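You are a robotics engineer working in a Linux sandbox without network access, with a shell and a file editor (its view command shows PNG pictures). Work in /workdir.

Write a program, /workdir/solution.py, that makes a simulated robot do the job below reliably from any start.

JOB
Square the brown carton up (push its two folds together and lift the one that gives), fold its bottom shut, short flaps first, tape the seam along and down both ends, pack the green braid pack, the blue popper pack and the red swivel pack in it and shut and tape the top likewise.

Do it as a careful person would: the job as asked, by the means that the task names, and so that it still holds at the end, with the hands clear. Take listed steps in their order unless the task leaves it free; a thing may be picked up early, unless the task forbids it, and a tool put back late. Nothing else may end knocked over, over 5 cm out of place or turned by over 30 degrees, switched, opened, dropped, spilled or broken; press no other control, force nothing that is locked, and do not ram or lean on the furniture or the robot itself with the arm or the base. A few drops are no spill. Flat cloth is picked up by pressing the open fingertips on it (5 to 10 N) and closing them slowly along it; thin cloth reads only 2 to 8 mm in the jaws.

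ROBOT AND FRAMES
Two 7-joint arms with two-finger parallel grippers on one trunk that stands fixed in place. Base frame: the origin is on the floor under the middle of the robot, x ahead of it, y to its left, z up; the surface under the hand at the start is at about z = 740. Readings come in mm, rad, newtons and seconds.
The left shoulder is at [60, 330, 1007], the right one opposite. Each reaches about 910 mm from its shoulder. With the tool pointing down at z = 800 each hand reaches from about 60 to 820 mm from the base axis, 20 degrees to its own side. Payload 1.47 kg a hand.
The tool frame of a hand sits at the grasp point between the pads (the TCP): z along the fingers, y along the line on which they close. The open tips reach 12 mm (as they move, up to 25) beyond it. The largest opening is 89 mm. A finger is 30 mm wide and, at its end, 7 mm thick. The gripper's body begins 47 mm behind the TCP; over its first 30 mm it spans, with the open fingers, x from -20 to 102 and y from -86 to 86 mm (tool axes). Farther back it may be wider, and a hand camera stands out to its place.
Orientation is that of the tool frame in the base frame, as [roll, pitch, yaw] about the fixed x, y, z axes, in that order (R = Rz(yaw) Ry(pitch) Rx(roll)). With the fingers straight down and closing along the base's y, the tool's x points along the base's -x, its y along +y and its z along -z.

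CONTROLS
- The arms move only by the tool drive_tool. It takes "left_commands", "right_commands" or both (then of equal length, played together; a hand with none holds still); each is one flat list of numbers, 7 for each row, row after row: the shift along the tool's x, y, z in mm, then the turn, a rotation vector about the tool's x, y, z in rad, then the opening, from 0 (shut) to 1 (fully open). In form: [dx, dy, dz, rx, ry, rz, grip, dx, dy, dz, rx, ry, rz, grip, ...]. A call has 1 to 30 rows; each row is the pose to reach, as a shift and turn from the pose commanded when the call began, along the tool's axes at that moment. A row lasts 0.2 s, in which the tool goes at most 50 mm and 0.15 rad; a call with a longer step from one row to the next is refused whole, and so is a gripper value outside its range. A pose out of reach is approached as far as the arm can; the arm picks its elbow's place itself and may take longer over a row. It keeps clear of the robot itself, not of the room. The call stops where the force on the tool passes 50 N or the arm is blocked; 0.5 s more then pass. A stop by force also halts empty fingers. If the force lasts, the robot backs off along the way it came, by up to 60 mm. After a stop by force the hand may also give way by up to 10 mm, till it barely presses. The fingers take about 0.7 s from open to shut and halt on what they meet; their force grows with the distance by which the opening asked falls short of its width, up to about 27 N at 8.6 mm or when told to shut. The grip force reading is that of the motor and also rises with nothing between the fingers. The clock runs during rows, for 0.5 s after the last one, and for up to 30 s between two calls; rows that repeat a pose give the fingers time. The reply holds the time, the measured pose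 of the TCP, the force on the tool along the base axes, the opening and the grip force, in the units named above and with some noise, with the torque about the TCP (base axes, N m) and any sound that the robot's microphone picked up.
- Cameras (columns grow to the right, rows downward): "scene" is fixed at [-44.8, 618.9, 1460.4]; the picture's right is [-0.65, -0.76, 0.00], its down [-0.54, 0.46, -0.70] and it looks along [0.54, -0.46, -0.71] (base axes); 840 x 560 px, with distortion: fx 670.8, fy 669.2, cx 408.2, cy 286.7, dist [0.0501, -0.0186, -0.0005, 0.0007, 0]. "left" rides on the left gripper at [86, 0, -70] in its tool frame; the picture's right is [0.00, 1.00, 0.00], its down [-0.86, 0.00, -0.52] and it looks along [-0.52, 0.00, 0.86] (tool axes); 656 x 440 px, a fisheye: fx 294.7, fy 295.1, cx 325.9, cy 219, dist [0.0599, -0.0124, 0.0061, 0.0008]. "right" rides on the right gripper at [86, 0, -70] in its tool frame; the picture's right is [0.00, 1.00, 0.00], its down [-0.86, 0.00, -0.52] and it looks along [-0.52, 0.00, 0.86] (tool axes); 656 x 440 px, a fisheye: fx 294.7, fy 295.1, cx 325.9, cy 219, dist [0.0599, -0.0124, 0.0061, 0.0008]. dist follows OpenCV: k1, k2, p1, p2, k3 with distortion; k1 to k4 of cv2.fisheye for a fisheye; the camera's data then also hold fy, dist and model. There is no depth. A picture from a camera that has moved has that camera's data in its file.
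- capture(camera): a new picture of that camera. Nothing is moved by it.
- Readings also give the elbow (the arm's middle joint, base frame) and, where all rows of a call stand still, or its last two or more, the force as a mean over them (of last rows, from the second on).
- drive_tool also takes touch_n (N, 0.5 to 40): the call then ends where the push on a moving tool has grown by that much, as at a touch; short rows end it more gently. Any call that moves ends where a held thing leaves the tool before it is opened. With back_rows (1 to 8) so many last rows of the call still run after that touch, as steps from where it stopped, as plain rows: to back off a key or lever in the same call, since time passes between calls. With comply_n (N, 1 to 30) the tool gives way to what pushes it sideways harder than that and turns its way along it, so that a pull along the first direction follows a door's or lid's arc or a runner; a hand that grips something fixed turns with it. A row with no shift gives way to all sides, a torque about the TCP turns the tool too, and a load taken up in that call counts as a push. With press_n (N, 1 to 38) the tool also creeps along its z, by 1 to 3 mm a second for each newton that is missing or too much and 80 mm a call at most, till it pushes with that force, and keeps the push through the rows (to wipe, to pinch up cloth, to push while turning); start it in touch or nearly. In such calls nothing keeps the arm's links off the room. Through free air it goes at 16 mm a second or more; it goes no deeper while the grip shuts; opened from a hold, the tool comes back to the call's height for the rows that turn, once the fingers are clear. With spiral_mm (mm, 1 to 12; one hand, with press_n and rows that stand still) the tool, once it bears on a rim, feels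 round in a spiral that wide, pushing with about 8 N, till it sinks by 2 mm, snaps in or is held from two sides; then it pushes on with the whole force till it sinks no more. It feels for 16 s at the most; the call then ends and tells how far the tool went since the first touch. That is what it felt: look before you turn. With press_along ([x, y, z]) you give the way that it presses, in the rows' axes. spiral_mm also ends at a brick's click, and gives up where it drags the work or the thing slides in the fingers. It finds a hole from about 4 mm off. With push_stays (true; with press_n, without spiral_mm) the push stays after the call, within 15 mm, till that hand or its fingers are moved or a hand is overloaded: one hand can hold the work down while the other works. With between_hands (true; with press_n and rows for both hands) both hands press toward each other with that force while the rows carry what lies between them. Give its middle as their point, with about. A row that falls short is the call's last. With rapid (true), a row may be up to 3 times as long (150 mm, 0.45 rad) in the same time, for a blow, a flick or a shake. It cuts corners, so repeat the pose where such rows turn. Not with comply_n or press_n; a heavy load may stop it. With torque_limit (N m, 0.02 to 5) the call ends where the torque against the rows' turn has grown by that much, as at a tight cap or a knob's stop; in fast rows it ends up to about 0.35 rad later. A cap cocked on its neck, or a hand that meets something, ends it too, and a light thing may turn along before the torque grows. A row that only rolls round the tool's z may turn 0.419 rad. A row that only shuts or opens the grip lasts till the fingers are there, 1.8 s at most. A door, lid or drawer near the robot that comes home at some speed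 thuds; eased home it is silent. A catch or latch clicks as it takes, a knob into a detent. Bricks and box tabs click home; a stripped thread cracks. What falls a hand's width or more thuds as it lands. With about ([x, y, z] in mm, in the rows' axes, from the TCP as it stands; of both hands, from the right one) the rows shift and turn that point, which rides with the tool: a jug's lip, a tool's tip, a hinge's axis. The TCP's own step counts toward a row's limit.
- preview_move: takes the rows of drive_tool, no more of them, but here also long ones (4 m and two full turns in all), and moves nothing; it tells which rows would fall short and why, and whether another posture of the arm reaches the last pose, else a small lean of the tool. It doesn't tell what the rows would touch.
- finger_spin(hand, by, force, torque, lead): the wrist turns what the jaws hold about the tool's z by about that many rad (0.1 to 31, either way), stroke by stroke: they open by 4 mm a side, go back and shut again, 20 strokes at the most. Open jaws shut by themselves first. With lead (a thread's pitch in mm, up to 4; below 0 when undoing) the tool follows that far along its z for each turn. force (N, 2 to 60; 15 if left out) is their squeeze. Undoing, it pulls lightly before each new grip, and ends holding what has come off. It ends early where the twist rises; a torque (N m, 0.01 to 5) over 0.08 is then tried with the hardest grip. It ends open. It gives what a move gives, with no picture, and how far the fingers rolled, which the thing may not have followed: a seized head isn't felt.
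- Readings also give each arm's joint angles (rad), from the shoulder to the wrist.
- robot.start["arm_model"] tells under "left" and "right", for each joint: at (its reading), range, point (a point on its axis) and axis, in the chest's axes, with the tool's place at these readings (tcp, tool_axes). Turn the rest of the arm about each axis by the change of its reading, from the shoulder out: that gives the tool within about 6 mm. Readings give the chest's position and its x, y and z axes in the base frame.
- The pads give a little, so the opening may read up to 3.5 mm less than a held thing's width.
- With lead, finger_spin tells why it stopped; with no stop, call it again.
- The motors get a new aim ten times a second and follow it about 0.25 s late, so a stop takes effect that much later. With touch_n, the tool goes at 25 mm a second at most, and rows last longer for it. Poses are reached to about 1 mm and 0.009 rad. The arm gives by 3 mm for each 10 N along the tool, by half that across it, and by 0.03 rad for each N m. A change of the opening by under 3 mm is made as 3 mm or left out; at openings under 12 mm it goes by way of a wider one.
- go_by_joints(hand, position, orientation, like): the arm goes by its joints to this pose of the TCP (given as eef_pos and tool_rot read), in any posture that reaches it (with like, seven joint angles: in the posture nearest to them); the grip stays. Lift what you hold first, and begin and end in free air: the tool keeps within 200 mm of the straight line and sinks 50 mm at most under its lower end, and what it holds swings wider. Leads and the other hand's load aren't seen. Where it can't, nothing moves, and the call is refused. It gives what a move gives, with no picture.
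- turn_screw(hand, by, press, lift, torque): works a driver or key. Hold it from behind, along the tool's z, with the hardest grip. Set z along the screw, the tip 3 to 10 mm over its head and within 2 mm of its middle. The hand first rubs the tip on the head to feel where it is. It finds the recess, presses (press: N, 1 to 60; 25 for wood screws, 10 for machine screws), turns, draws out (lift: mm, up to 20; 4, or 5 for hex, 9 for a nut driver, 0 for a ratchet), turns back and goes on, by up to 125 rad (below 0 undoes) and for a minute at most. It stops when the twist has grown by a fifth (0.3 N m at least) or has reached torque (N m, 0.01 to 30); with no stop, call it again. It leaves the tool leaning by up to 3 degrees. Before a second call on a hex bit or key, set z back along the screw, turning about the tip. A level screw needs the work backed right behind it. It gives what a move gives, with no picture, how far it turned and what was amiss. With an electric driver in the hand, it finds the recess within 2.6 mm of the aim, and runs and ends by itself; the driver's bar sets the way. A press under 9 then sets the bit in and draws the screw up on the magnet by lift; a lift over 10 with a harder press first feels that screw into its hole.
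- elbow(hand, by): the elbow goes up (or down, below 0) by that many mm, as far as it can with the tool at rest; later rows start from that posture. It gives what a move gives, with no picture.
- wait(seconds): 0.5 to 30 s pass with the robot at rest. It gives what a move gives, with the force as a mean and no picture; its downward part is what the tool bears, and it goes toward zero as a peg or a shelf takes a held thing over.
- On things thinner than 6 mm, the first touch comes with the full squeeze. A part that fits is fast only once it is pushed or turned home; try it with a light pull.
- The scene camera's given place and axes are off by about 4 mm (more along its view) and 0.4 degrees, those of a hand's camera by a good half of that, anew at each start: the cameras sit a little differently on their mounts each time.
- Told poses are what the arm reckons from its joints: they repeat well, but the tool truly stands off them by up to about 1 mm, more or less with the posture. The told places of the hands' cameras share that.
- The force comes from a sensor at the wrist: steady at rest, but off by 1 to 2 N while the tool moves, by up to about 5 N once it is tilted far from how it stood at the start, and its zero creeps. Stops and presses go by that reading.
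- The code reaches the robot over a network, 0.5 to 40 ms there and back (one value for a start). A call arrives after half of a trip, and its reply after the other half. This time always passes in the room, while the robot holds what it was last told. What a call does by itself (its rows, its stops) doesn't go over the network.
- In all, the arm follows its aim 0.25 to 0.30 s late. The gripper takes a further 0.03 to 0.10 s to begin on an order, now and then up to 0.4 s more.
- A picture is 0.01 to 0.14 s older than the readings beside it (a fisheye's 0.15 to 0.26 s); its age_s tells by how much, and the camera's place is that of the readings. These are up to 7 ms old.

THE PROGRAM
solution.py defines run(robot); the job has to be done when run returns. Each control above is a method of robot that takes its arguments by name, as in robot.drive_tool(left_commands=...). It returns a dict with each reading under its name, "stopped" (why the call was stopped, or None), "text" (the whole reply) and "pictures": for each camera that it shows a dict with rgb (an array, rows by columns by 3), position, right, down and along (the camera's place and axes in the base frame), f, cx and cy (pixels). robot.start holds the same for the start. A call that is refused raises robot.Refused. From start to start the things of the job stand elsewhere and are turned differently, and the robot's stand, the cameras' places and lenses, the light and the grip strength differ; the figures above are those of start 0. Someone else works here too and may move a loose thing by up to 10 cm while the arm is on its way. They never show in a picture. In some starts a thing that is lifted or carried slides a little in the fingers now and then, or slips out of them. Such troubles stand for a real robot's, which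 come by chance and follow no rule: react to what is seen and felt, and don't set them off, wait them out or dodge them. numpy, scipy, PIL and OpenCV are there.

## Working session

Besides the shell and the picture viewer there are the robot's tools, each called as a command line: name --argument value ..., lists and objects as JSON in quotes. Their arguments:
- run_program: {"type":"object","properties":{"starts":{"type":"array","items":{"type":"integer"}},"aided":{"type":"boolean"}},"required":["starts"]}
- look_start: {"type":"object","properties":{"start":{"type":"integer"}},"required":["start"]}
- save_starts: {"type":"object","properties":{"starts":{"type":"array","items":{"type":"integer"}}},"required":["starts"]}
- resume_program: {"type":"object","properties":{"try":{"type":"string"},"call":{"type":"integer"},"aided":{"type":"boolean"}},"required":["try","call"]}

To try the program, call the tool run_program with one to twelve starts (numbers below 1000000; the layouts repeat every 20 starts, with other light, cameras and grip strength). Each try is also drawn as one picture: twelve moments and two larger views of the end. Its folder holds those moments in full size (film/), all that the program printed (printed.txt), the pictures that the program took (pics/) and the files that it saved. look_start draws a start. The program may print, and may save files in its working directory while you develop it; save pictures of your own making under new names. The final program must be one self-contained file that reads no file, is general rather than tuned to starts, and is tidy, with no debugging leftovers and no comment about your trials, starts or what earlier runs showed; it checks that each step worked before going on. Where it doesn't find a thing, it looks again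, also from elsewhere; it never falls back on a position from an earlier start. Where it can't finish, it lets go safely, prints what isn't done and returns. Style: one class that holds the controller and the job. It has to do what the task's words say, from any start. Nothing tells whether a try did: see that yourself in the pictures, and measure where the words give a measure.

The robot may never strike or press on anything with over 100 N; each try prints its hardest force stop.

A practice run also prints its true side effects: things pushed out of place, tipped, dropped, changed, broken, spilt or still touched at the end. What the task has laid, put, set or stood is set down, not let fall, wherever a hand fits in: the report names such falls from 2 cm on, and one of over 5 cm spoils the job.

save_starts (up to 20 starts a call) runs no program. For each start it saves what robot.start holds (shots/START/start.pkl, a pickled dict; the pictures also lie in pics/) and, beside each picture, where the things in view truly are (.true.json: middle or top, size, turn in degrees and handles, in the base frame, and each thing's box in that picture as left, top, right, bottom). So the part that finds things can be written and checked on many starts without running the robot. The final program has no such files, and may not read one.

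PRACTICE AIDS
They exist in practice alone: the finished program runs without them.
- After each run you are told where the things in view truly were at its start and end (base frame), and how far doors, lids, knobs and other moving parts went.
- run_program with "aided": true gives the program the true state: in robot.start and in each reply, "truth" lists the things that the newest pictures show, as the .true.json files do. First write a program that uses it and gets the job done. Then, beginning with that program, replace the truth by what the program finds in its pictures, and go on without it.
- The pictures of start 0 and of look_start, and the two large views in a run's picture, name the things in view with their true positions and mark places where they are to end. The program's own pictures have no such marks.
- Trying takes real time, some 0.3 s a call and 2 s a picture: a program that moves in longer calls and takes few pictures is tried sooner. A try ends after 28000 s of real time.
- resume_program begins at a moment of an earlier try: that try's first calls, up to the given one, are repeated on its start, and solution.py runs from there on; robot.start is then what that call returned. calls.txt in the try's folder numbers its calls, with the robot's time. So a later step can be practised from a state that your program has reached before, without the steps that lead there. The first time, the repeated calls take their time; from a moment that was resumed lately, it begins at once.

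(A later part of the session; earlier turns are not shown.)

```bash
cd /workdir; ls; ls src dev runs; cat src/a_head.py; cat src/c_arms.py
```

```text
__pycache__
dev
pics
runs
shots
solution.py
src
start0
tmp
dev:
base.py
crop.py
e1.py
e10.py
e11.py
e12.py
e2.py
e3.py
e4.py
e5.py
e6.py
e7.py
e8.py
e9.py
gun.py
kin.py
lay.py
lg
mk.sh
t1.py
tools.py

runs:
002_start11
003_start3
004_start17
005_start17
006_start17
007_start17
008_start17
009_start17
010_start17
011_start17
012_start17
013_start17
014_start17
015_start17
016_start17
017_start17
018_start17
019_start17
020_start17
021_start14

src:
a_head.py
c_arms.py
ev.py
ev2.py
"""Squares a flat carton, shuts and tapes its bottom, packs three packs in it, shuts and tapes its top.

Lengths are in mm and angles in degrees; poses are 4 x 4 matrices in the base frame.
"""
import itertools

import cv2
import numpy as np
from scipy.optimize import least_squares
from scipy.spatial.transform import Rotation

X, Y, Z = np.eye(3)
HANDS = ('left', 'right')
SIDE = {'left': 1, 'right': -1}
OTHER = {'left': 'right', 'right': 'left'}
TABLE = 740.
inv = np.linalg.inv
norm = np.linalg.norm


def sin(angle):
    return np.sin(np.radians(angle))


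def cos(angle):
    return np.cos(np.radians(angle))


def unit(v):
    return np.asarray(v, float) / norm(v)


def wrap(angle, period=360):
    return (angle + period / 2) % period - period / 2


def rot(axis, angle):
    return Rotation.from_rotvec(unit(axis) * np.radians(angle)).as_matrix()


def aim(z, x):
    """The orientation with this z axis and its x axis nearest to x."""
    z = unit(z)
    x = unit(x - z * np.dot(x, z))
    return np.column_stack([x, np.cross(z, x), z])


def pose(p, R=np.eye(3)):
    T = np.eye(4)
    T[:3, :3], T[:3, 3] = R, p
    return T


def flat_pose(x, y, yaw, z=TABLE):
    return pose([x, y, z], rot(Z, yaw))


def heading(T):
    return np.degrees(np.arctan2(T[1, 0], T[0, 0]))


def shift(v, T):
    return pose(v) @ T


def place(T, points):
    return np.asarray(points, float) @ T[:3, :3].T + T[:3, 3]


def touching(point, R, spot=(0, 0, 25)):
    """The pose that puts a spot of the tool (the tip of the shut fingers) on a point."""
    return pose(point - R @ spot, R)


def viewing(camera, target, up):
    """The pose in which the hand's camera looks from one point at another."""
    R = aim(np.subtract(target, camera), up) @ aim([-.516, 0, .857], X).T
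    return touching(camera, R, (86, 0, -70))


def blend(A, B, t):
    turn = Rotation.from_matrix(A[:3, :3].T @ B[:3, :3]).as_rotvec()
    return pose(A[:3, 3] + t * (B[:3, 3] - A[:3, 3]), A[:3, :3] @ Rotation.from_rotvec(t * turn).as_matrix())


def steps_between(A, B, step, turn):
    angle = np.degrees(Rotation.from_matrix(A[:3, :3].T @ B[:3, :3]).magnitude())
    return max(1, int(np.ceil(max(norm(B[:3, 3] - A[:3, 3]) / step, angle / turn) - 1e-6)))


def refine(way, step, turn):
    """The same way through poses that lie at most a step and a turn apart."""
    poses = [way[0]]
    for A, B in zip(way, way[1:]):
        n = steps_between(A, B, step, turn)
        poses += [blend(A, B, k / n) for k in range(1, n + 1)]
    return poses


UPRIGHT = aim(-Z, X)        # fingers down, camera toward x

# Balls (x, y, z, radius) that fill the gripper, in the tool frame.
GRIPPER_BALLS = np.array([[0, 0, -247, 50], [0, 0, -185, 42], [0, 0, -120, 48], [0, 28, -70, 32], [0, -28, -70, 32],
                          [90, 0, -82, 20], [-42, 0, -99, 22], [0, 0, -15, 20]], float)

    # ------------------------------------------------------------------ arm postures

    def forward(self, hand, Q):
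        """For rows of joint angles: the tool's place and axes, and each joint's point and axis."""
        model, n = self.arm_model[hand], len(Q)
        R, t = np.tile(np.eye(3), (n, 1, 1)), np.tile(self.chest, (n, 1))
        points, axes = np.zeros((2, n, 7, 3))
        for j in range(7):
            axis, point = unit(model['axis'][j]), np.array(model['point'][j])
            points[:, j], axes[:, j] = R @ point + t, R @ axis
            K, angle = np.cross(np.eye(3), axis), (Q[:, j] - model['at'][j])[:, None, None]
            R = R @ (np.eye(3) + np.sin(angle) * K + (1 - np.cos(angle)) * (K @ K))
            t = points[:, j] - R @ point
        return R @ np.array(model['tcp']) + t, R @ np.array(model['tool_axes']).T, points, axes

    def solve(self, hand, T, Q, rounds):
        """Moves rows of joint angles toward a pose by least steps, as the arm does; also gives what is left."""
        low, high = np.array(self.arm_model[hand]['range']).T
        for k in range(rounds + 1):
            p, R, points, axes = self.forward(hand, Q)
            error = np.hstack([(T[:3, 3] - p) / 300, Rotation.from_matrix(T[:3, :3] @ R.transpose(0, 2, 1)).as_rotvec()])
            if k == rounds:
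                return Q, np.abs(error).max(1)
            J = np.concatenate([np.cross(axes, p[:, None] - points) / 300, axes], 2)
            step = (J @ np.linalg.solve(J.transpose(0, 2, 1) @ J + .001 * np.eye(6), error[..., None]))[..., 0]
            Q = np.clip(Q + step * np.minimum(1, .4 / (np.abs(step).max(1, keepdims=True) + 1e-9)), low, high)

    def balls(self, hand, Q, load=None):
        """Balls that fill the arm from the upper arm to the fingers, and its load, for rows of joint angles."""
        p, R, points, axes = self.forward(hand, Q)
        shoulder, upper, elbow, wrist = (points[:, j] for j in (1, 2, 3, 4))
        along = axes[:, 4] * np.sign(np.sum(axes[:, 4] * (wrist - elbow), 1, keepdims=True))
        centres = [shoulder + t * (upper - shoulder) for t in (.35, .7)] + [elbow]
        centres += [wrist - back * along for back in (280, 200, 130, 65, 0)]
        held = GRIPPER_BALLS if load is None else np.vstack([GRIPPER_BALLS, load])
        centres = np.concatenate([np.stack(centres, 1), p[:, None] + held[:, :3] @ R.transpose(0, 2, 1)], 1)
        radii = np.concatenate([[62, 62, 68, 56, 52, 52, 55, 55], held[:, 3]])
        return np.concatenate([centres, np.broadcast_to(radii[:, None], (len(Q), len(radii), 1))], 2)

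    def strain(self, hand, Q, others, load=None):
        """How bad postures are: near a joint's end, the room, the arm's own base or other balls."""
        low, high = np.array(self.arm_model[hand]['range']).T
        balls = self.balls(hand, Q, load)
        centres, radii = balls[..., :3], balls[..., 3]
        cost = 10 * np.maximum(.3 - np.minimum(Q - low, high - Q).min(1), 0)
        cost += 3 * np.maximum(.75 - Q[:, 3], 0) + 2 * np.maximum(Q[:, 3] - 2.7, 0)
        cost += np.maximum(1200 - centres[:, 2, 2], 0) / 300
        cost += np.maximum(TABLE + 150 - (centres[:, :8, 2] - radii[:, :8]).min(1), 0) / 40
        cost += np.maximum(20 - centres[:, :8, 0].min(1) - 150, 0) / 100
        column = np.array([[*self.chest[:1] + 60, 330 * SIDE[hand], z, 70] for z in (820, 910, 1000)])
        cost += self.crowding(balls[:, 6:], column, 30)
        if len(others):
            cost += self.crowding(balls[:, :10], others, 70) + self.crowding(balls[:, 10:], others, 12)
        return cost

    @staticmethod
    def crowding(balls, others, margin):
        gaps = norm(balls[:, :, None, :3] - others[:, :3], axis=3) - balls[:, :, None, 3] - others[:, 3]
        return np.maximum(margin - gaps.min((1, 2)), 0) / 30

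    def follow(self, hand, Q, way, others, load=None):
        """Follows a way from several postures: the worst strain of each, and the postures passed."""
        worst, passed = np.zeros(len(Q)), []
        for T in refine(way, 45, 10):
            before, (Q, error) = Q, self.solve(hand, T, Q, 3)
            cost = self.strain(hand, Q, others, load) + 200 * np.maximum(error - .004, 0)
            worst = np.maximum(worst, cost + 10 * np.maximum(np.abs(Q - before).max(1) - .4, 0))
            passed.append(Q)
        return worst, np.stack(passed, 1)

    def postures(self, hand, way, others, load=None):
        """Postures at the start of a way: their worst strain along it and the postures they pass, best first."""
        seeds = np.random.default_rng(0).uniform([-2, -1.2, -2, .8, -2.6, -1.2, -2.6], [2, 1.2, 2, 2.6, 2.6, 2.4, 2.6], (120, 7))
        Q, error = self.solve(hand, way[0], seeds, 25)
        Q = Q[error < max(.003, error.min() + 1e-6)]
        cost, passed = self.follow(hand, Q, way, others, load)
        order = np.argsort(cost)
        return cost[order], passed[order]
```

```bash
cd /workdir/dev; cat base.py | cut -c1-220; cat mk.sh lg; cat tools.py; cat ../src/ev.py 2>/dev/null || cat ev.py
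```

```text
import pickle, time
import cv2
import numpy as np
from scipy.spatial.transform import Rotation as Rot

X, Y, Z = np.eye(3)
D = np.pi / 180

def unit(v):
    v = np.asarray(v, float)
    return v / np.linalg.norm(v)

def rot(axis, deg):
    return Rot.from_rotvec(unit(axis) * deg * D).as_matrix()

def pose(p, R=np.eye(3)):
    T = np.eye(4); T[:3, :3] = R; T[:3, 3] = p
    return T

def aim(z, x):
    z = unit(z); x = unit(np.asarray(x, float) - z * np.dot(x, z))
    return np.column_stack([x, np.cross(z, x), z])

inv = np.linalg.inv
DOWN = aim(-Z, -X)

def look(cam, at, up):
    R = aim(np.asarray(at, float) - cam, up) @ aim([-0.5158, 0, 0.8567], X).T
    return pose(cam - R @ [86, 0, -70], R)

def tip(p, R, d=25):
    return pose(np.asarray(p, float) - R[:, 2] * d, R)

LOG = open('log.txt', 'w') if __name__ != 'base' else None
def log(*a):
    print(*a, file=LOG, flush=True)

def rodr(a, t):
    K = np.array([[0, -a[2], a[1]], [a[2], 0, -a[0]], [-a[1], a[0], 0]])
    return np.eye(3) + np.sin(t) * K + (1 - np.cos(t)) * K @ K

def fine(way, v, w):
    out = [way[0]]
    for A, B in zip(way, way[1:]):
        rv = Rot.from_matrix(A[:3, :3].T @ B[:3, :3]).as_rotvec(); d = B[:3, 3] - A[:3, 3]
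        k = max(1, int(np.ceil(max(np.linalg.norm(d) / v, np.linalg.norm(rv) / w) - 1e-6)))
        out += [pose(A[:3, 3] + d * j / k, A[:3, :3] @ Rot.from_rotvec(rv * j / k).as_matrix()) for j in range(1, k + 1)]
    return out

def shift(v, T):
    return pose(v) @ T

MODEL = {'left': {'at': [-1.08106, -0.69691, 0.68417, 2.16473, 0.41783, 1.55369, 2.61154], 'range': [[-3.05433, 3.05433], [-2.02458, 2.05949], [-3.05433, 3.05433], [-0.05236, 3.15905], [-3.05433, 3.05433], [-1.65806, 3.1
FAR = aim(-Z, X)

class Base:
    quiet = False
    def __init__(self, robot):
        self.robot = robot
        self.last = robot.start
        self.cmd = {h: self.at(h) for h in ('left', 'right')}
        self.grip = {h: min(1, self.last[h + '_opening'] / 89) for h in ('left', 'right')}
        for h in self.grip:
            if self.last[h + '_gripper_force'] > 8 or self.grip[h] < 0.03: self.grip[h] = 0
        self.truth = {}
        self.note(self.last)
        self.n = 0
        self.model = robot.start.get('arm_model') or MODEL

    def note(self, r):
        if 'left_eef_pos' in r: self.last = r
        for t in r.get('truth', []) or []:
            self.truth[t['name']] = t

    def at(self, h):
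        return pose(self.last[h + '_eef_pos'], Rot.from_euler('xyz', self.last[h + '_tool_rot']).as_matrix())

    def force(self, h):
        return np.array(self.last[h + '_ft_force'])

    def sync(self, *hands):
        for h in hands or ('left', 'right'):
            self.cmd[h] = self.at(h)

    def move(self, left=None, right=None, lg=None, rg=None, v=40, w=0.14, hold=0, **kw):
        ways = {}
        for h, way in (('left', left), ('right', right)):
            if way is not None:
                ways[h] = [way] if isinstance(way, np.ndarray) and way.ndim == 2 else list(way)
        for h, g in (('left', lg), ('right', rg)):
            if g is not None:
                self.grip[h] = g
                ways.setdefault(h, [self.cmd[h]])
        n = max(len(x) for x in ways.values())
        rows = {h: [] for h in ways}
        prev = {h: self.cmd[h] for h in ways}
        for i in range(n):
            nxt = {h: ways[h][min(i, len(ways[h]) - 1)] for h in ways}
            rv = {h: Rot.from_matrix(prev[h][:3, :3].T @ nxt[h][:3, :3]).as_rotvec() for h in ways}
            k = max(1, int(np.ceil(max(max(np.linalg.norm(nxt[h][:3, 3] - prev[h][:3, 3]) / v, np.linalg.norm(rv[h]) / w) for h in ways) - 1e-6)))
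            for j in range(1, k + 1):
                for h in ways:
                    rows[h].append(pose(prev[h][:3, 3] + (nxt[h][:3, 3] - prev[h][:3, 3]) * j / k, prev[h][:3, :3] @ Rot.from_rotvec(rv[h] * j / k).as_matrix()))
            prev = nxt
        for h in ways: rows[h] += [rows[h][-1]] * hold
        total = len(next(iter(rows.values())))
        for s in range(0, total, 30):
            args = {}
            for h in ways:
                flat = []
                for T in rows[h][s:s + 30]:
                    d = inv(self.cmd[h]) @ T
                    flat += [*d[:3, 3], *Rot.from_matrix(d[:3, :3]).as_rotvec(), self.grip[h]]
                args[h + '_commands'] = [float(a) for a in flat]
            r = self.robot.drive_tool(**args, **kw)
            self.note(r)
            for h in ways: self.cmd[h] = rows[h][s:s + 30][-1]
            extra = [l for l in r['text'].split('\n') if not l.startswith(('left_', 'right_', 'chest', 'time', 'left joints', 'right joints'))]
            if extra and not self.quiet: log('  >', ' | '.join(extra).replace('the force on the tool changed by as much as was asked; the commanded pose now lies on the row\'s line, as far along as the tool got','touch')
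            if 'out of reach' in r['text']:
                self.sync(*ways); return 'reach'
            if r['stopped'] or 'press_n' in kw or 'comply_n' in kw:
                self.sync(*ways)
            if r['stopped']:
                return r['stopped']
        for h in ways:
            e = np.linalg.norm(self.at(h)[:3, 3] - self.cmd[h][:3, 3])
            if e > 6: log('  OFF', h, round(e, 1))

    def snap(self, cam, tag=''):
        r = self.robot.capture(camera=cam)
        self.note(r)
        p = r['pictures'][cam]
        self.n += 1
        pickle.dump(dict(pic=p, truth=r.get('truth'), left=self.at('left'), right=self.at('right')), open(f'p{self.n:02d}_{cam}_{tag}.pkl', 'wb'))
        return p

    def say(self, tag=''):
        L = self.last
        log(tag, 't=%.1f' % L['time'], *['%s p%s f%s o%.1f g%.0f' % (h[0].upper(), np.round(L[h + '_eef_pos']).astype(int).tolist(), np.round(L[h + '_ft_force'], 1).tolist(), L[h + '_opening'], L[h + '_gripper_force']) f

    def joints(self):
        log('   q', *[(np.round(np.array(self.last[h + '_joint angles']) / D)).astype(int).tolist() for h in ('left', 'right')])

    def angles(self):
        t = self.truth
        g = lambda n: '%.0f' % t['brown carton ' + n]['now'] if 'brown carton ' + n in t else '?'
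        c = t.get('brown carton', {})
        log('   walls', g('left wall'), g('right wall'), *[e + ':' + ','.join(g(f'{s} {e} flap') for s in ('left', 'right', 'front', 'back')) for e in ('bottom', 'top')], c.get('centre'), c.get('yaw'), c.get('tilt'))

    def fk(self, h, Q):
        m = self.model[h]; n = len(Q)
        R = np.tile(np.eye(3), (n, 1, 1)); t = np.tile([0, 0, 1007.], (n, 1)); P = np.zeros((n, 7, 3)); A = np.zeros((n, 7, 3))
        for i in range(7):
            a = unit(m['axis'][i]); p = np.array(m['point'][i])
            P[:, i] = R @ p + t; A[:, i] = R @ a
            K = np.cross(np.eye(3), a); d = (Q[:, i] - m['at'][i])[:, None, None]
            R = R @ (np.eye(3) + np.sin(d) * K + (1 - np.cos(d)) * (K @ K))
            t = P[:, i] - R @ p
        return R @ np.array(m['tcp']) + t, R @ np.array(m['tool_axes']).T, P, A

    def ik(self, h, T, Q, n):
        lo, hi = np.array(self.model[h]['range']).T
        for i in range(n + 1):
            p, R, P, A = self.fk(h, Q)
            e = np.hstack([(T[:3, 3] - p) / 300, Rot.from_matrix(T[:3, :3] @ R.transpose(0, 2, 1)).as_rotvec()])
            if i == n: break
            J = np.concatenate([np.cross(A, p[:, None] - P) / 300, A], 2)
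            dq = (J @ np.linalg.solve(J.transpose(0, 2, 1) @ J + 0.001 * np.eye(6), e[..., None]))[..., 0]
            Q = np.clip(Q + dq * np.minimum(1, 0.4 / (np.abs(dq).max(1, keepdims=True) + 1e-9)), lo, hi)
        return Q, np.abs(e).max(1), (p, R, P, A)

    def q(self, h):
        return np.array(self.last[h + '_joint angles'])

    def rate(self, h, Q, way):
        lo, hi = np.array(self.model[h]['range']).T
        cost = np.zeros(len(Q)); Qs = []
        for T in way:
            Qn, e, (p, R, P, A) = self.ik(h, T, Q, 3)
            margin = np.minimum(Qn - lo, hi - Qn).min(1)
            c = 200 * np.maximum(e - .004, 0) + 10 * np.maximum(.35 - margin, 0) + np.maximum(900 - P[:, 3:, 2].min(1), 0) / 50 + np.maximum(1200 - P[:, 3, 2], 0) / 200
            c += 10 * np.maximum(np.abs(Qn - Q).max(1) - .35, 0) + 5 * np.maximum(Qn[:, 3] - 2.7, 0)
            cost = np.maximum(cost, c); Q = Qn; Qs.append(Q)
        return cost, np.array(Qs)

    def posture(self, h, way):
        way = fine(way, 40, .15)
        lo, hi = np.array(self.model[h]['range']).T
        Q = np.random.default_rng(0).uniform(np.maximum(lo, [-2, -1, -2, .8, -2.6, -1.2, -2.6]), np.minimum(hi, [2, 1, 2, 2.6, 2.6, 2.4, 2.6]), (150, 7))
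        Q, e, _ = self.ik(h, way[0], Q, 25)
        Q = Q[e < .003]
        if not len(Q): return None, 99, None
        cost, Qs = self.rate(h, Q, way)
        k = np.argmin(cost + .03 * np.abs(Q - self.q(h)).sum(1))
        return Q[k], cost[k], Qs[:, k]

    def jump(self, h, T, *more):
        q, c, Qs = self.posture(h, [T, *more])
        log('jump', h, 'cost %.2f' % c, np.round(Qs[0] / D).astype(int).tolist(), np.round(Qs[-1] / D).astype(int).tolist())
        r = self.robot.go_by_joints(hand=h, position=[float(a) for a in T[:3, 3]], orientation=[float(a) for a in Rot.from_matrix(T[:3, :3]).as_euler('xyz')], like=[float(a) for a in q])
        self.note(r)
        self.cmd[h] = T if np.linalg.norm(self.at(h)[:3, 3] - T[:3, 3]) < 3 else self.at(h)
        if r['stopped']: log('jump stopped', r['stopped'])
#!/bin/bash
cd /workdir/dev; cat "$@" > ../solution.py; python3 -m py_compile ../solution.py
#!/bin/bash
r=$(ls -d /workdir/runs/* | tail -1); cat $r/log.txt | cut -c1-260; tail -n 12 $r/printed.txt 2>/dev/null
import pickle, glob, sys, cv2, numpy as np
from scipy.spatial.transform import Rotation as Rot
from base import *

def project(pic, P):
    d = np.asarray(P, float) - pic['position']
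    x, y, z = d @ pic['right'], d @ pic['down'], d @ pic['along']
    k = pic['dist']
    if pic['model'] == 'fisheye':
        r = np.hypot(x, y) + 1e-9; t = np.arctan2(r, z); t2 = t * t
        s = t * (1 + t2 * (k[0] + t2 * (k[1] + t2 * (k[2] + t2 * k[3])))) / r
        u, v = x * s, y * s
    else:
        x, y = x / z, y / z; r2 = x * x + y * y
        s = 1 + r2 * (k[0] + r2 * (k[1] + r2 * k[4]))
        u = x * s + 2 * k[2] * x * y + k[3] * (r2 + 2 * x * x)
        v = y * s + k[2] * (r2 + 2 * y * y) + 2 * k[3] * x * y
    return np.stack([pic['cx'] + pic['f'] * u, pic['cy'] + pic['fy'] * v], -1)

def ray(pic, uv):
    K = np.array([[pic['f'], 0, pic['cx']], [0, pic['fy'], pic['cy']], [0, 0, 1]])
    uv = np.asarray(uv, float).reshape(-1, 1, 2)
    n = (cv2.fisheye.undistortPoints(uv, K, np.array(pic['dist'])) if pic['model'] == 'fisheye' else cv2.undistortPoints(uv, K, np.array(pic['dist'])))[:, 0]
    d = n[:, :1] * pic['right'] + n[:, 1:] * pic['down'] + pic['along']
    return d / np.linalg.norm(d, axis=1, keepdims=True)

def tri(obs):
    A = np.zeros((3, 3)); b = np.zeros(3)
    for pic, uv in obs:
        d = ray(pic, uv)[0]; M = np.eye(3) - np.outer(d, d); A += M; b += M @ pic['position']
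    return np.linalg.solve(A, b)

def ortho(pic, o, ex, ey, xr, yr, s=2, grid=0):
    xs = np.arange(xr[0], xr[1], 1 / s); ys = np.arange(yr[0], yr[1], 1 / s)
    P = np.asarray(o, float) + xs[None, :, None] * np.asarray(ex) + ys[:, None, None] * np.asarray(ey)
    uv = project(pic, P).astype(np.float32)
    im = cv2.remap(pic['rgb'][..., ::-1].copy(), uv[..., 0], uv[..., 1], cv2.INTER_CUBIC)
    if grid:
        ov = im.copy()
        for x in range(int(np.ceil(xr[0] / grid)) * grid, int(xr[1]), grid):
            c = int((x - xr[0]) * s); cv2.line(ov, (c, 0), (c, im.shape[0]), (255, 255, 0), 1); cv2.putText(im, str(x), (c + 2, 12), 0, .4, (255, 255, 255), 1); cv2.putText(ov, str(x), (c + 2, 12), 0, .4, (255, 255, 255), 1)
        for y in range(int(np.ceil(yr[0] / grid)) * grid, int(yr[1]), grid):
            c = int((y - yr[0]) * s); cv2.line(ov, (0, c), (im.shape[1], c), (255, 255, 0), 1); cv2.putText(im, str(y), (2, c - 2), 0, .4, (255, 255, 255), 1); cv2.putText(ov, str(y), (2, c - 2), 0, .4, (255, 255, 255), 1)
        im = cv2.addWeighted(im, .75, ov, .25, 0)
    return im

def lastrun(k=-1):
    return sorted(glob.glob('/workdir/runs/*'))[k]

def load(run=None):
    return [dict(pickle.load(open(f, 'rb')), name=f.split('/')[-1][:-4]) for f in sorted(glob.glob((run or lastrun()) + '/p*.pkl'))]

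def tile(ims, cols=2, out='/workdir/tmp/a.png'):
    h = max(i.shape[0] for i in ims); w = max(i.shape[1] for i in ims)
    W = np.zeros((h * ((len(ims) + cols - 1) // cols), w * cols, 3), np.uint8)
    for k, i in enumerate(ims):
        W[k // cols * h:k // cols * h + i.shape[0], k % cols * w:k % cols * w + i.shape[1]] = i
    cv2.imwrite(out, W)

if __name__ == '__main__':
    ps = load()
    sel = [int(a) for a in sys.argv[2:]] or range(1, len(ps) + 1)
    cols = int(sys.argv[1]) if len(sys.argv) > 1 else 2
    ims = []
    for k in sel:
        im = ps[k - 1]['pic']['rgb'][..., ::-1].copy()
        w = 656 if cols <= 2 else 1500 // cols
        im = cv2.resize(im, (w, w * 440 // 656), interpolation=cv2.INTER_AREA)
        cv2.putText(im, ps[k - 1]['name'], (4, 16), 0, .55, (0, 255, 255), 2); ims.append(im)
    tile(ims, cols)
import sys, re
src = open('/workdir/src/a_head.py').read() + "\nclass P:\n" + open('/workdir/src/c_arms.py').read()
exec(src)
sys.path.insert(0, '/workdir/dev')
from base import MODEL
p = P(); p.arm_model = MODEL; p.chest = np.array([0, 0, 1007.])
NONE = np.zeros((0, 4))
ROLLER = np.array([142., -50, 0])
GUN = np.array([[142, -50, 0, 26], [100, -30, 0, 30], [36, 11, 0, 58], [-50, -17, 0, 20], [-95, -17, 0, 20], [-138, -17, 0, 20]], float)
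def grip(beta=35, x=-52): return pose([x, -17, 3], aim([sin(beta), 0, -cos(beta)], X))
def gun_at(y, z, psi):
    gx = -cos(psi) * Y - sin(psi) * Z
    return touching(np.array([0, y, z]), aim(-X, gx), ROLLER)
def load(H): return np.hstack([place(inv(H), GUN[:, :3]), GUN[:, 3:]])
def holder(x, y, gam, lean, cam=1):
    # gam: angle between the fingertips' line and the seam
    R = rot(Z, -gam) @ rot(Y, lean) @ aim(-Z, cam * X)
    return touching(np.array([x, y, 0]), R, (15 * cam, 0, 14))
if __name__ == '__main__':
  for c in ((450, 50), (400, 110), (430, 190), (490, 180), (535, 135)):
    for phi in (45, 60, 75, 90):
        out = []
        for top in (928, 843):
            C = flat_pose(*c, phi - 90, top); H = grip()
            U = lambda *a: C @ gun_at(*a) @ H
            first = [U(-160, 30, 90), U(-134, -45, 90), U(-134, 12, 90), U(-80, 12, 85)]
            rest = [U(60, 12, 55), U(134, 12, 42), U(134, -45, 42), U(215, -20, 42)]
            cost, Qs = p.postures('left', first + rest, NONE, load(H))
            n = len(refine(first, 45, 10))
            sweep = p.balls('left', Qs[0][:n], load(H)).reshape(-1, 4)
            best = []
            for name, opts in (('H1', [(0, y, g, l) for y in (0,) for g in (25, 40) for l in (30, 45)]), ('H3', [(58, y, g, l) for y in (-60,) for g in (0, 20) for l in (35,)])):
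                r = [(p.postures('right', [C @ holder(*o)], sweep)[0][0], o) for o in opts]
                best.append('%s %.1f %s' % (name, *min(r)))
            out.append('L %.1f %s' % (cost[0], ' '.join(best)))
        print(c, phi, ' | '.join(out), flush=True)
```

```bash
cd /workdir/dev; for f in e2 e3 e4 e11 e7; do echo "#### $f"; cat $f.py; done
```

```text
#### e2

def square(b):
    t = b.truth
    c = np.array(t['brown carton']['centre']); Rc = rot(Z, t['brown carton']['yaw'] + 90)
    c[2] = 740
    W = lambda *p: c + Rc @ p
    R = Rc @ FAR
    b.jump('left', tip(W(0, 150, 200), R)); b.jump('right', tip(W(0, -310, 200), R))
    b.move(left=tip(W(0, 136, 12), R), right=tip(W(0, -306, 12), R), lg=0, rg=0)
    b.move(left=tip(W(0, 136, 1.5), R), right=tip(W(0, -306, 2.5), R), v=5)
    b.move(left=tip(W(0, 128, 1.5), R), right=tip(W(0, -297, 2.5), R), v=5)
    Ls, Rs = [], []
    for a, lead, slide in ((2, 5, 0), (6, 12, 0), (10, 20, 0), (15, 16, 3), (25, 12, 10), (35, 8, 20), (50, 5, 45), (65, 3, 75), (80, 2, 100), (90, 2, 110)):
        dy = 171 * (1 - np.cos(a * D)); dz = 171 * (np.sin(a * D) - np.sin(2 * D))
        tl = np.clip(a - 30, 0, 45)
        Rs = tip(W(0, -297 + dy + lead / 2 - slide, 2.5 + dz - a / 90 * 10), R)
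        Ls = tip(W(0, 128 - tl / 12 - lead / 2 - slide, 1.5 + tl / 12), Rc @ rot(X, -tl) @ FAR)
        b.move(right=Rs, left=Ls, v=6, hold=0); b.say(a)
        b.angles()
    b.move(left=[shift(Rc @ [0, 40, 40], b.cmd['left']), tip(W(0, 150, 200), Rc @ rot(X, -30) @ FAR)]); b.say('left away'); b.angles()
    b.snap('left')
    b.move(right=shift([0,0,40], b.cmd['right'])); b.angles()
    return W, Rc

def run(robot):
    b = Base(robot); b.quiet = True
    t = b.truth
    W, Rc = square(b)
    R = Rc @ FAR
    for top in (105, 115, 125):
        c = np.array(t['brown carton']['centre']); c[2] = 742
        a0 = t['brown carton left wall']['now']
        P = lambda a, pre: tip(c + Rc @ [0, -95 - 169 * np.cos(a * D), 169 * np.sin(a * D) + 2 - pre], R)
        b.move(right=P(a0, -15)); b.move(right=P(a0, 2), v=4); b.say('on')
        for a in np.linspace(a0, top, 4)[1:]:
            b.move(right=P(a, 2), v=5); b.say(int(a)); b.angles()
        b.move(right=[P(top - 8, 1), P(top - 16, 0), P(top - 20, -5), P(top - 20, -30)], v=5); b.say('off'); b.angles()
        b.snap('left')
        if t['brown carton left wall']['now'] > 88: break
    b.snap('scene')
#### e3

def run(robot):
    b = Base(robot); b.quiet = True
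    t = b.truth
    b.snap('left'); b.angles(); b.say()
    Rc = rot(Z, t['brown carton']['yaw'] + 90)
    c = np.array(t['brown carton']['centre']); c[2] = 742
    h = c + Rc @ [0, -120, 0]
    a0 = t['brown carton left wall']['now']
    T0 = b.at('right'); T0[2, 3] -= 4
    arc = lambda a: Rc @ [0, -169 * np.cos(a * D), 169 * np.sin(a * D)]
    for a in (90, 80, 90, 100, 110, 120, 130, 140, 130, 120, 110, 100, 90):
        b.move(right=shift(arc(a) - arc(a0), T0), v=6, hold=3); b.say(a); b.angles()
    b.snap('left')
    b.move(right=shift([0, -10, 50], b.cmd['right']), v=6, hold=3); b.say(a); b.angles()
    b.note(robot.wait(seconds=5)); b.angles()
    b.snap('scene')
#### e4

def quarter(b, c, Rc, sign, z1, gam=35, sq=3):
    def hand(s, a, cc, gap):
        Ra = Rc @ rot(Y, a)
        R = Ra @ aim([0, -s * np.cos(gam * D), -np.sin(gam * D)], -Z)
        contact = cc + Ra @ [0, s * (122 + gap), 0]
        return pose(contact - R @ [-15, 0, 21], R)
    a0 = -45 * sign
    both = lambda a, cc, gap: dict(left=hand(1, a, cc, gap), right=hand(-1, a, cc, gap))
    up = np.array([c[0], c[1], 915])
    for h, s in (('left', 1), ('right', -1)):
        b.jump(h, hand(s, a0, c + [0, 0, 120], 60), hand(s, a0, c, 25), hand(s, a0, up, 0), hand(s, 0, up, 0), hand(s, -a0, up, 0))
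    b.joints()
    b.move(**both(a0, c, 25), lg=.7, rg=.7); b.say('beside')
    b.move(**both(a0, c, 0), v=8); b.say('touch')
    b.move(**both(a0, c, -sq), v=3, hold=2); b.say('squeeze')
    b.move(**both(a0, up, -sq), v=15); b.say('up')
    way = [both(a, up, -sq) for a in np.linspace(a0, -a0, 13)[1:]]
    b.move(left=[w['left'] for w in way], right=[w['right'] for w in way]); b.say('turned'); b.joints(); b.angles()
    dn = np.array([c[0], c[1], z1])
    b.move(**both(-a0, dn, -sq), v=8); b.say('down')
    b.move(**both(-a0, dn, 4), v=3); b.move(**both(-a0, dn, 50)); b.say('off'); b.angles()
    b.move(**both(-a0, dn + [0, 0, 180], 70))

def run(robot):
    b = Base(robot)
    t = b.truth
    b.snap('left'); b.angles(); b.say()
    Rc = rot(Z, t['brown carton']['yaw'] + 90)
    c = np.array(t['brown carton']['centre']); c[2] = 828
    b.move(right=shift([0, -100, 60], b.cmd['right']))
    quarter(b, c, Rc, 1, 876)
    b.snap('scene')
    for k, v in t.items():
        if 'brown' in k: log(k, v.get('centre'), v.get('pivot'))
    # short flaps, both at once
    o = np.array([c[0], c[1], 876 + 46.5])
    def flap(s, a, r=70):
        R = Rc @ FAR
        n = np.array([0, s * np.cos(a * D), np.sin(a * D)]); d = np.array([0, -s * np.sin(a * D), np.cos(a * D)])
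        edge = o + Rc @ (np.array([0, s * 120, 0]) + r * d + 2 * n)
        return tip(edge + Rc @ [0, s * 7, 0], R)
    for h, s in (('left', 1), ('right', -1)):
        b.jump(h, shift([0, s * 20, 90], flap(s, 0)), flap(s, 0), flap(s, 90))
    b.move(left=shift([0, 15, 0], flap(1, 0)), right=shift([0, -15, 0], flap(-1, 0)), lg=0, rg=0)
    b.snap('left'); b.snap('right')
    for a in (20, 45, 70, 90, 45, 0):
        b.move(left=flap(1, a, 68 - a / 5), right=flap(-1, a, 68 - a / 5), v=8, hold=2); b.say(a); b.angles()
    b.snap('scene')
#### e11

def run(robot):
    b = Base(robot)
    C = pose([478, 88.5, 922.5], rot(Z, 7.3))
    def short(s, a, r, tl=10):
        R = rot(X, -s * tl) @ aim(-Z, s * Y)
        n = np.array([0, s * np.cos(a * D), np.sin(a * D)]); d = np.array([0, -s * np.sin(a * D), np.cos(a * D)])
        p = np.array([0, s * 120, 0]) + r * d + 2 * n
        return C @ tip(p + R[:, 0] * (15 if a < 90 - tl else -15), R)
    both = lambda a, r: dict(left=short(1, a, r), right=short(-1, a, r))
    for top, w in ((108, 0), (116, 0), (116, 10), (138, 0), (138, 5), (138, 25)):
        b.move(**both(90, 44), v=8); b.move(**both(top, 48), v=8); b.angles()
        if w: b.note(robot.wait(seconds=w))
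        b.say(w)
        b.move(**both(90, 44), v=8); b.move(**both(50, 70), v=8, hold=3); b.angles()
    b.note(robot.wait(seconds=10)); b.angles()
    # side view of the right gripper for its outline
    b.move(left=shift([0, 150, 120], b.cmd['left']), right=shift([0, -100, 120], b.cmd['right']))
    b.move(right=pose([520, -60, 1150], aim(-Z, -Y)))
    b.jump('left', look(np.array([520, 280, 1210.]), [520, -60, 1210], Z))
    for g in (0, .55, 1):
        b.move(rg=g, hold=2); b.snap('left')
    b.move(right=pose([520, -60, 1150], FAR)); b.snap('left')
    b.move(rg=0, hold=2); b.snap('left')
#### e7

def run(robot):
    b = Base(robot)
    t = b.truth
    b.angles(); b.say()
    Rc = rot(Z, 7.6); o = np.array([478, 88.5, 922.5])
    C = pose(o, Rc)
    def long(f, a, r, y, tl):
        R = rot(X, -tl) @ FAR
        n = np.array([f * np.cos(a * D), 0, np.sin(a * D)]); d = np.array([-f * np.sin(a * D), 0, np.cos(a * D)])
        p = np.array([f * 84.5, y, 4]) + r * d + 2 * n + [f * 15, 0, 7 * np.sin(abs(tl) * D)]
        return C @ tip(p, R)
    Rh = rot(Y, -20) @ FAR
    hold = lambda z: C @ tip([-28, 0, z + 5], Rh, 12)
    b.move(left=shift([0, 120, 60], b.cmd['left']))
    b.jump('right', hold(130), hold(0))
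    b.move(rg=1)
    b.move(right=hold(30)); b.snap('right')
    for z in (15, 8, 4, 1, -2):
        b.move(right=hold(z), v=5, hold=1); b.say(z); b.angles()
    b.jump('left', shift([30, 0, 70], long(1, 0, 68, 85, 35)), long(1, 0, 68, 85, 35), long(1, 90, 68, 85, 35))
    b.move(left=shift([15, 0, 0], long(1, 0, 68, 85, 35)), v=15)
    for a in (10, 25, 45, 60, 75, 85, 90, 93):
        if b.move(left=long(1, a, 68, 85, 35), v=5, hold=1, touch_n=14): break
        b.say(a); b.angles()
    b.snap('scene'); b.snap('right')
    b.move(right=[hold(20), shift([-20, -40, 120], hold(0))], v=15); b.say('off'); b.angles()
    b.move(right=shift([-20, 0, 50], long(-1, 0, 68, -60, -15)), rg=0)
    b.move(right=shift([-15, 0, 0], long(-1, 0, 68, -60, -15)), v=15)
    for a in (10, 25, 45, 60, 75, 85, 90, 93):
        if b.move(right=long(-1, a, 68, -60, -15), v=5, hold=1, touch_n=14): break
        b.say(a); b.angles()
    b.snap('scene'); b.snap('right')
    b.move(right=shift(Rc @ [32, 0, 0], b.cmd['right']), v=4, hold=1); b.say('slid'); b.angles()
    b.move(left=[shift([10, 0, 30], b.cmd['left']), shift([0, 80, 120], b.cmd['left'])], v=10); b.say('left off'); b.angles()
    b.snap('scene'); b.snap('right'); b.snap('left')
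```

```bash
cd /workdir/dev; for f in e8 e9 e10 gun lay; do echo "#### $f"; cat $f.py; done; python3 lay.py
```

```text
#### e8

def cpose(b):
    t = b.truth
    p = np.array(t['brown carton']['centre']); Rc = rot(Z, t['brown carton']['yaw'] + 90)
    o = p + Rc @ [86.5, 0, 0]; o[2] = 922.5
    return pose(o, Rc)

def run(robot):
    b = Base(robot)
    t = b.truth
    b.angles(); b.say()
    def long(f, a, r, y, tl):
        R = rot(X, -tl) @ FAR
        n = np.array([f * np.cos(a * D), 0, np.sin(a * D)]); d = np.array([-f * np.sin(a * D), 0, np.cos(a * D)])
        p = np.array([f * 86, y, 4]) + r * d + 2 * n + [f * 15, 0, 7 * np.sin(abs(tl) * D)]
        return C @ tip(p, R)
    b.move(right=shift([-60, -80, 40], b.cmd['right']), rg=0)
    C = cpose(b)
    for a in (75, 60, 45, 30):
        b.move(left=long(1, a, 68, 85, 35), v=8, hold=1); b.say(a); b.angles()
    C = cpose(b)
    b.move(left=long(1, 30, 68, 10, 35)); b.say()
    for a in (45, 60, 75, 85, 93):
        b.move(left=long(1, a, 68, 10, 35), v=8, hold=1); b.say(a); b.angles()
    C = cpose(b)
    b.move(right=shift([-20, 0, 50], long(-1, 0, 68, 0, -35)))
    b.move(right=shift([-15, 0, 0], long(-1, 0, 68, 0, -35)), v=15)
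    for a in (10, 25, 45, 60, 75, 85, 93):
        if b.move(right=long(-1, a, 68, 0, -35), v=5, hold=1, touch_n=10): break
        b.say(a); b.angles()
    b.snap('scene'); b.snap('right')
    b.move(right=[long(-1, a, 68, 0, -35) for a in (75, 60, 45, 30)], left=[long(1, a, 68, 10, 35) for a in (75, 60, 45, 30)], v=8); b.say('up'); b.angles()
    b.move(left=shift([0, 120, 100], b.cmd['left'])); b.angles()
    C = cpose(b)
    Rh = rot(X, 30) @ aim(-Z, -Y)
    hold = lambda z, y=-75: C @ pose(np.array([0, y, 6 + z]) - Rh @ [15, 0, 21], Rh)
    b.move(right=shift([0, -60, 80], b.cmd['right']))
    b.jump('right', hold(120), hold(0))
    b.move(rg=.65); b.move(right=hold(60)); b.snap('right')
    for z in (40, 25, 12, 5, 2, -1, -4):
        b.move(right=hold(z), v=5, hold=1); b.say(z); b.angles()
    b.snap('scene'); b.snap('right'); b.snap('left')
#### e9

def run(robot):
    b = Base(robot)
    t = b.truth
    b.move(right=shift([0, 0, -3], b.cmd['right']), hold=1); b.say(); b.angles()
    C = pose([468, 89, 928.5], rot(Z, 10.5))
    G = pose([460, 447, 769], rot(Z, 7)); H = grip_in_gun()
    b.move(left=pose([450, 430, 1050], FAR)); b.snap('left')
    U = lambda y, z, psi: C @ gun_at([0, y, z + 12], Y, psi) @ H
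    b.jump('left', shift([0, 0, 150], G @ H), G @ H, shift([0, 0, 300], G @ H), U(100, 60, 60), U(30, 0, 60), U(130, 0, 60))
    b.move(left=shift([0, 0, 40], G @ H), lg=.55)
    b.move(left=G @ H, v=10)
    b.move(lg=0, hold=3)
    b.move(left=shift([0, 0, 300], G @ H), v=20, hold=3)
    b.move(left=U(200, 60, 60), w=.1); b.move(left=U(30, 20, 60), hold=3); b.say('upright'); b.joints()
    b.snap('scene')
    b.move(left=U(30, -10, 60), touch_n=8, v=3); b.say('touch'); b.angles()
    G1 = b.cmd['left']; tr = C[:3, 1]
    for d in (0, 20, 40, 60, 80):
        b.move(left=shift(tr * d - Z * 4, G1), v=5, hold=0); b.say(d); b.angles()
    b.snap('scene'); b.snap('left')
    for d, z in ((80, 15), (90, 40), (120, 80), (200, 120)):
        b.move(left=shift(tr * d + Z * z, G1), v=6, hold=2); b.say('up'); b.angles()
        b.snap('scene')
    b.snap('left')
#### e10

def run(robot):
    b = Base(robot)
    t = b.truth
    b.move(right=shift([0, 0, -6], b.cmd['right']), hold=1); b.say(); b.angles()
    C = pose([468, 89, 928.5], rot(Z, 10.5)); H = grip_in_gun()
    U = lambda y, z, psi, x=0: C @ gun_at([x, y, z], Y, psi) @ H
    f = lambda tag: log(tag, np.round(C[:3, :3].T @ (b.force('left') - f0), 1), np.round((inv(C) @ b.at('left') @ inv(H) @ [*ROLLER, 1])[:3], 1))
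    f0 = 0
    b.move(left=U(170, 30, 35), w=.1); b.move(left=U(150, -12, 35), hold=3); f0 = b.force('left'); b.joints()
    for y in (140, 137, 135, 134, 133, 132, 131, 130, 128, 126):
        b.move(left=U(y, -12, 35), v=3, hold=1); f(y)
    for z in (-22, -32, -42, -52, -62, -72, -82):
        b.move(left=U(127, z, 35), v=3, hold=0); f(z)
    b.angles()
    for psi in (45, 52):
        b.move(left=U(131, -82, psi), w=.05); f(psi)
    for y in (150, 170, 190, 210):
        b.move(left=U(y, -82, 50), v=5); f(y)
    b.move(left=U(210, 50, 45)); b.move(left=U(15, 25, 45), hold=2); f0 = b.force('left')
    for z in (16, 14, 13, 12, 11, 10, 8, 6):
        b.move(left=U(15, z, 45), v=3, hold=1); f(z)
    for y in (5, -5, -15, -25):
        b.move(left=U(y, 6, 45), v=3); f(y)
    b.move(left=U(0, 100, 45), v=10); b.move(left=U(300, 150, 45)); f('away')
    b.snap('scene')
    b.move(right=shift([0, -20, 60], b.cmd['right']), v=10); b.angles()
    b.move(right=C @ look(np.array([0, -20, 220.]), [0, 0, 0], -Y)); b.snap('right'); b.snap('scene'); b.angles()
#### gun

ROLLER = np.array([142., -50, 0])
def grip_in_gun(beta=35, x=-52):
    return pose([x, -17, 3], aim([np.sin(beta * D), 0, -np.cos(beta * D)], X))

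def gun_at(roller, travel, psi):
    gz = np.cross(Z, travel)
    gx = -np.cos(psi * D) * np.asarray(travel) - np.sin(psi * D) * Z
    R = np.column_stack([gx, np.cross(gz, gx), gz])
    return pose(np.asarray(roller) - R @ ROLLER, R)

def gun_err(b, H):
    g = b.truth['red tape gun']; G = b.at('left') @ inv(H)
    log('   gun', g['centre'], 'err in gun', np.round(G[:3, :3].T @ (g['centre'] - G[:3, 3]), 1), 'handle', np.round(G[:3, :3].T @ (g['handles'][0] - G[:3, 3]), 1) if 'handles' in g else None, 'tq', b.last['left_ft_torque'])
#### lay
import json, glob, numpy as np
from base import *
def layouts():
    out = []
    for s in range(20):
        T = {}
        for f in glob.glob(f'/workdir/shots/{s}/pics/*.true.json'):
            d = json.load(open(f))
            for t in (d if isinstance(d, list) else d.get('things', d)): T[t['name']] = t
        out.append(T)
    return out
if __name__ == '__main__':
  for s, T in enumerate(layouts()):
    c = T.get('brown carton'); 
    if not c: print(s, 'none'); continue
    Rc = rot(Z, c['yaw'] + 90); fc = np.array(c['centre']) + Rc @ [0, -84.5, 0]
    L = T.get('carton leaflet'); g = T.get('red tape gun'); bd = T.get('order board')
    Rt = rot(Z, L['yaw'] + 90) if L else Rc
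    rel = lambda t: (np.round(Rt.T @ (np.array(t['centre']) - fc))[:2].astype(int).tolist(), int(t['yaw'] - (L['yaw'] + 90 if L else c['yaw'] + 90))) if t else None
    print(s, 'flat', fc[:2].round().astype(int), 'yaw', int(c['yaw'] + 90), 'tab', int(L['yaw'] + 90) if L else '?', 'dR %d dL %d' % (np.hypot(fc[0] - 60, fc[1] + 330), np.hypot(fc[0] - 60, fc[1] - 330)), 'leaf', rel(L)[0] if L else None, 'gun', rel(g), 'board', rel(bd))
0 flat [464 268] yaw -15 tab 1 dR 722 dL 408 leaf [291, -93] gun None board ([45, -382], -15)
1 flat [487  98] yaw -6 tab 8 dR 604 dL 486 leaf [304, -29] gun None board ([39, -387], 46)
2 none
3 flat [446  94] yaw -1 tab 2 dR 572 dL 452 leaf [243, 8] gun ([8, 332], 6) board ([17, -312], 85)
4 none
5 flat [491  74] yaw -1 tab ? dR 590 dL 501 leaf None gun None board ([105, -420], -156)
6 flat [450 161] yaw 4 tab -3 dR 626 dL 425 leaf [279, 21] gun None board ([34, -373], -171)
7 none
8 flat [465 200] yaw 0 tab 0 dR 667 dL 425 leaf [290, 0] gun None board ([1, -394], 148)
9 flat [481 101] yaw -12 tab ? dR 603 dL 479 leaf None gun None board ([174, -371], -116)
10 flat [445  61] yaw -26 tab ? dR 548 dL 469 leaf None gun ([-123, 387], 16) board ([144, -325], -65)
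11 flat [576 248] yaw 4 tab ? dR 774 dL 522 leaf None gun ([26, 327], -4) board ([1, -360], -12)
12 flat [411 131] yaw -4 tab 0 dR 579 dL 403 leaf [294, 19] gun None board ([14, -367], -114)
13 flat [486 112] yaw 6 tab -1 dR 613 dL 478 leaf [269, -24] gun None board ([-11, -395], 116)
14 flat [615 200] yaw 0 tab ? dR 767 dL 569 leaf None gun ([10, 350], 10) board ([-18, -398], -8)
15 flat [486  60] yaw 0 tab ? dR 577 dL 504 leaf None gun None board ([36, -376], 8)
16 none
17 flat [472 109] yaw 8 tab ? dR 602 dL 467 leaf None gun None board ([-72, -398], 46)
18 none
19 flat [501 198] yaw 13 tab ? dR 687 dL 460 leaf None gun None board ([-39, -381], -71)
```

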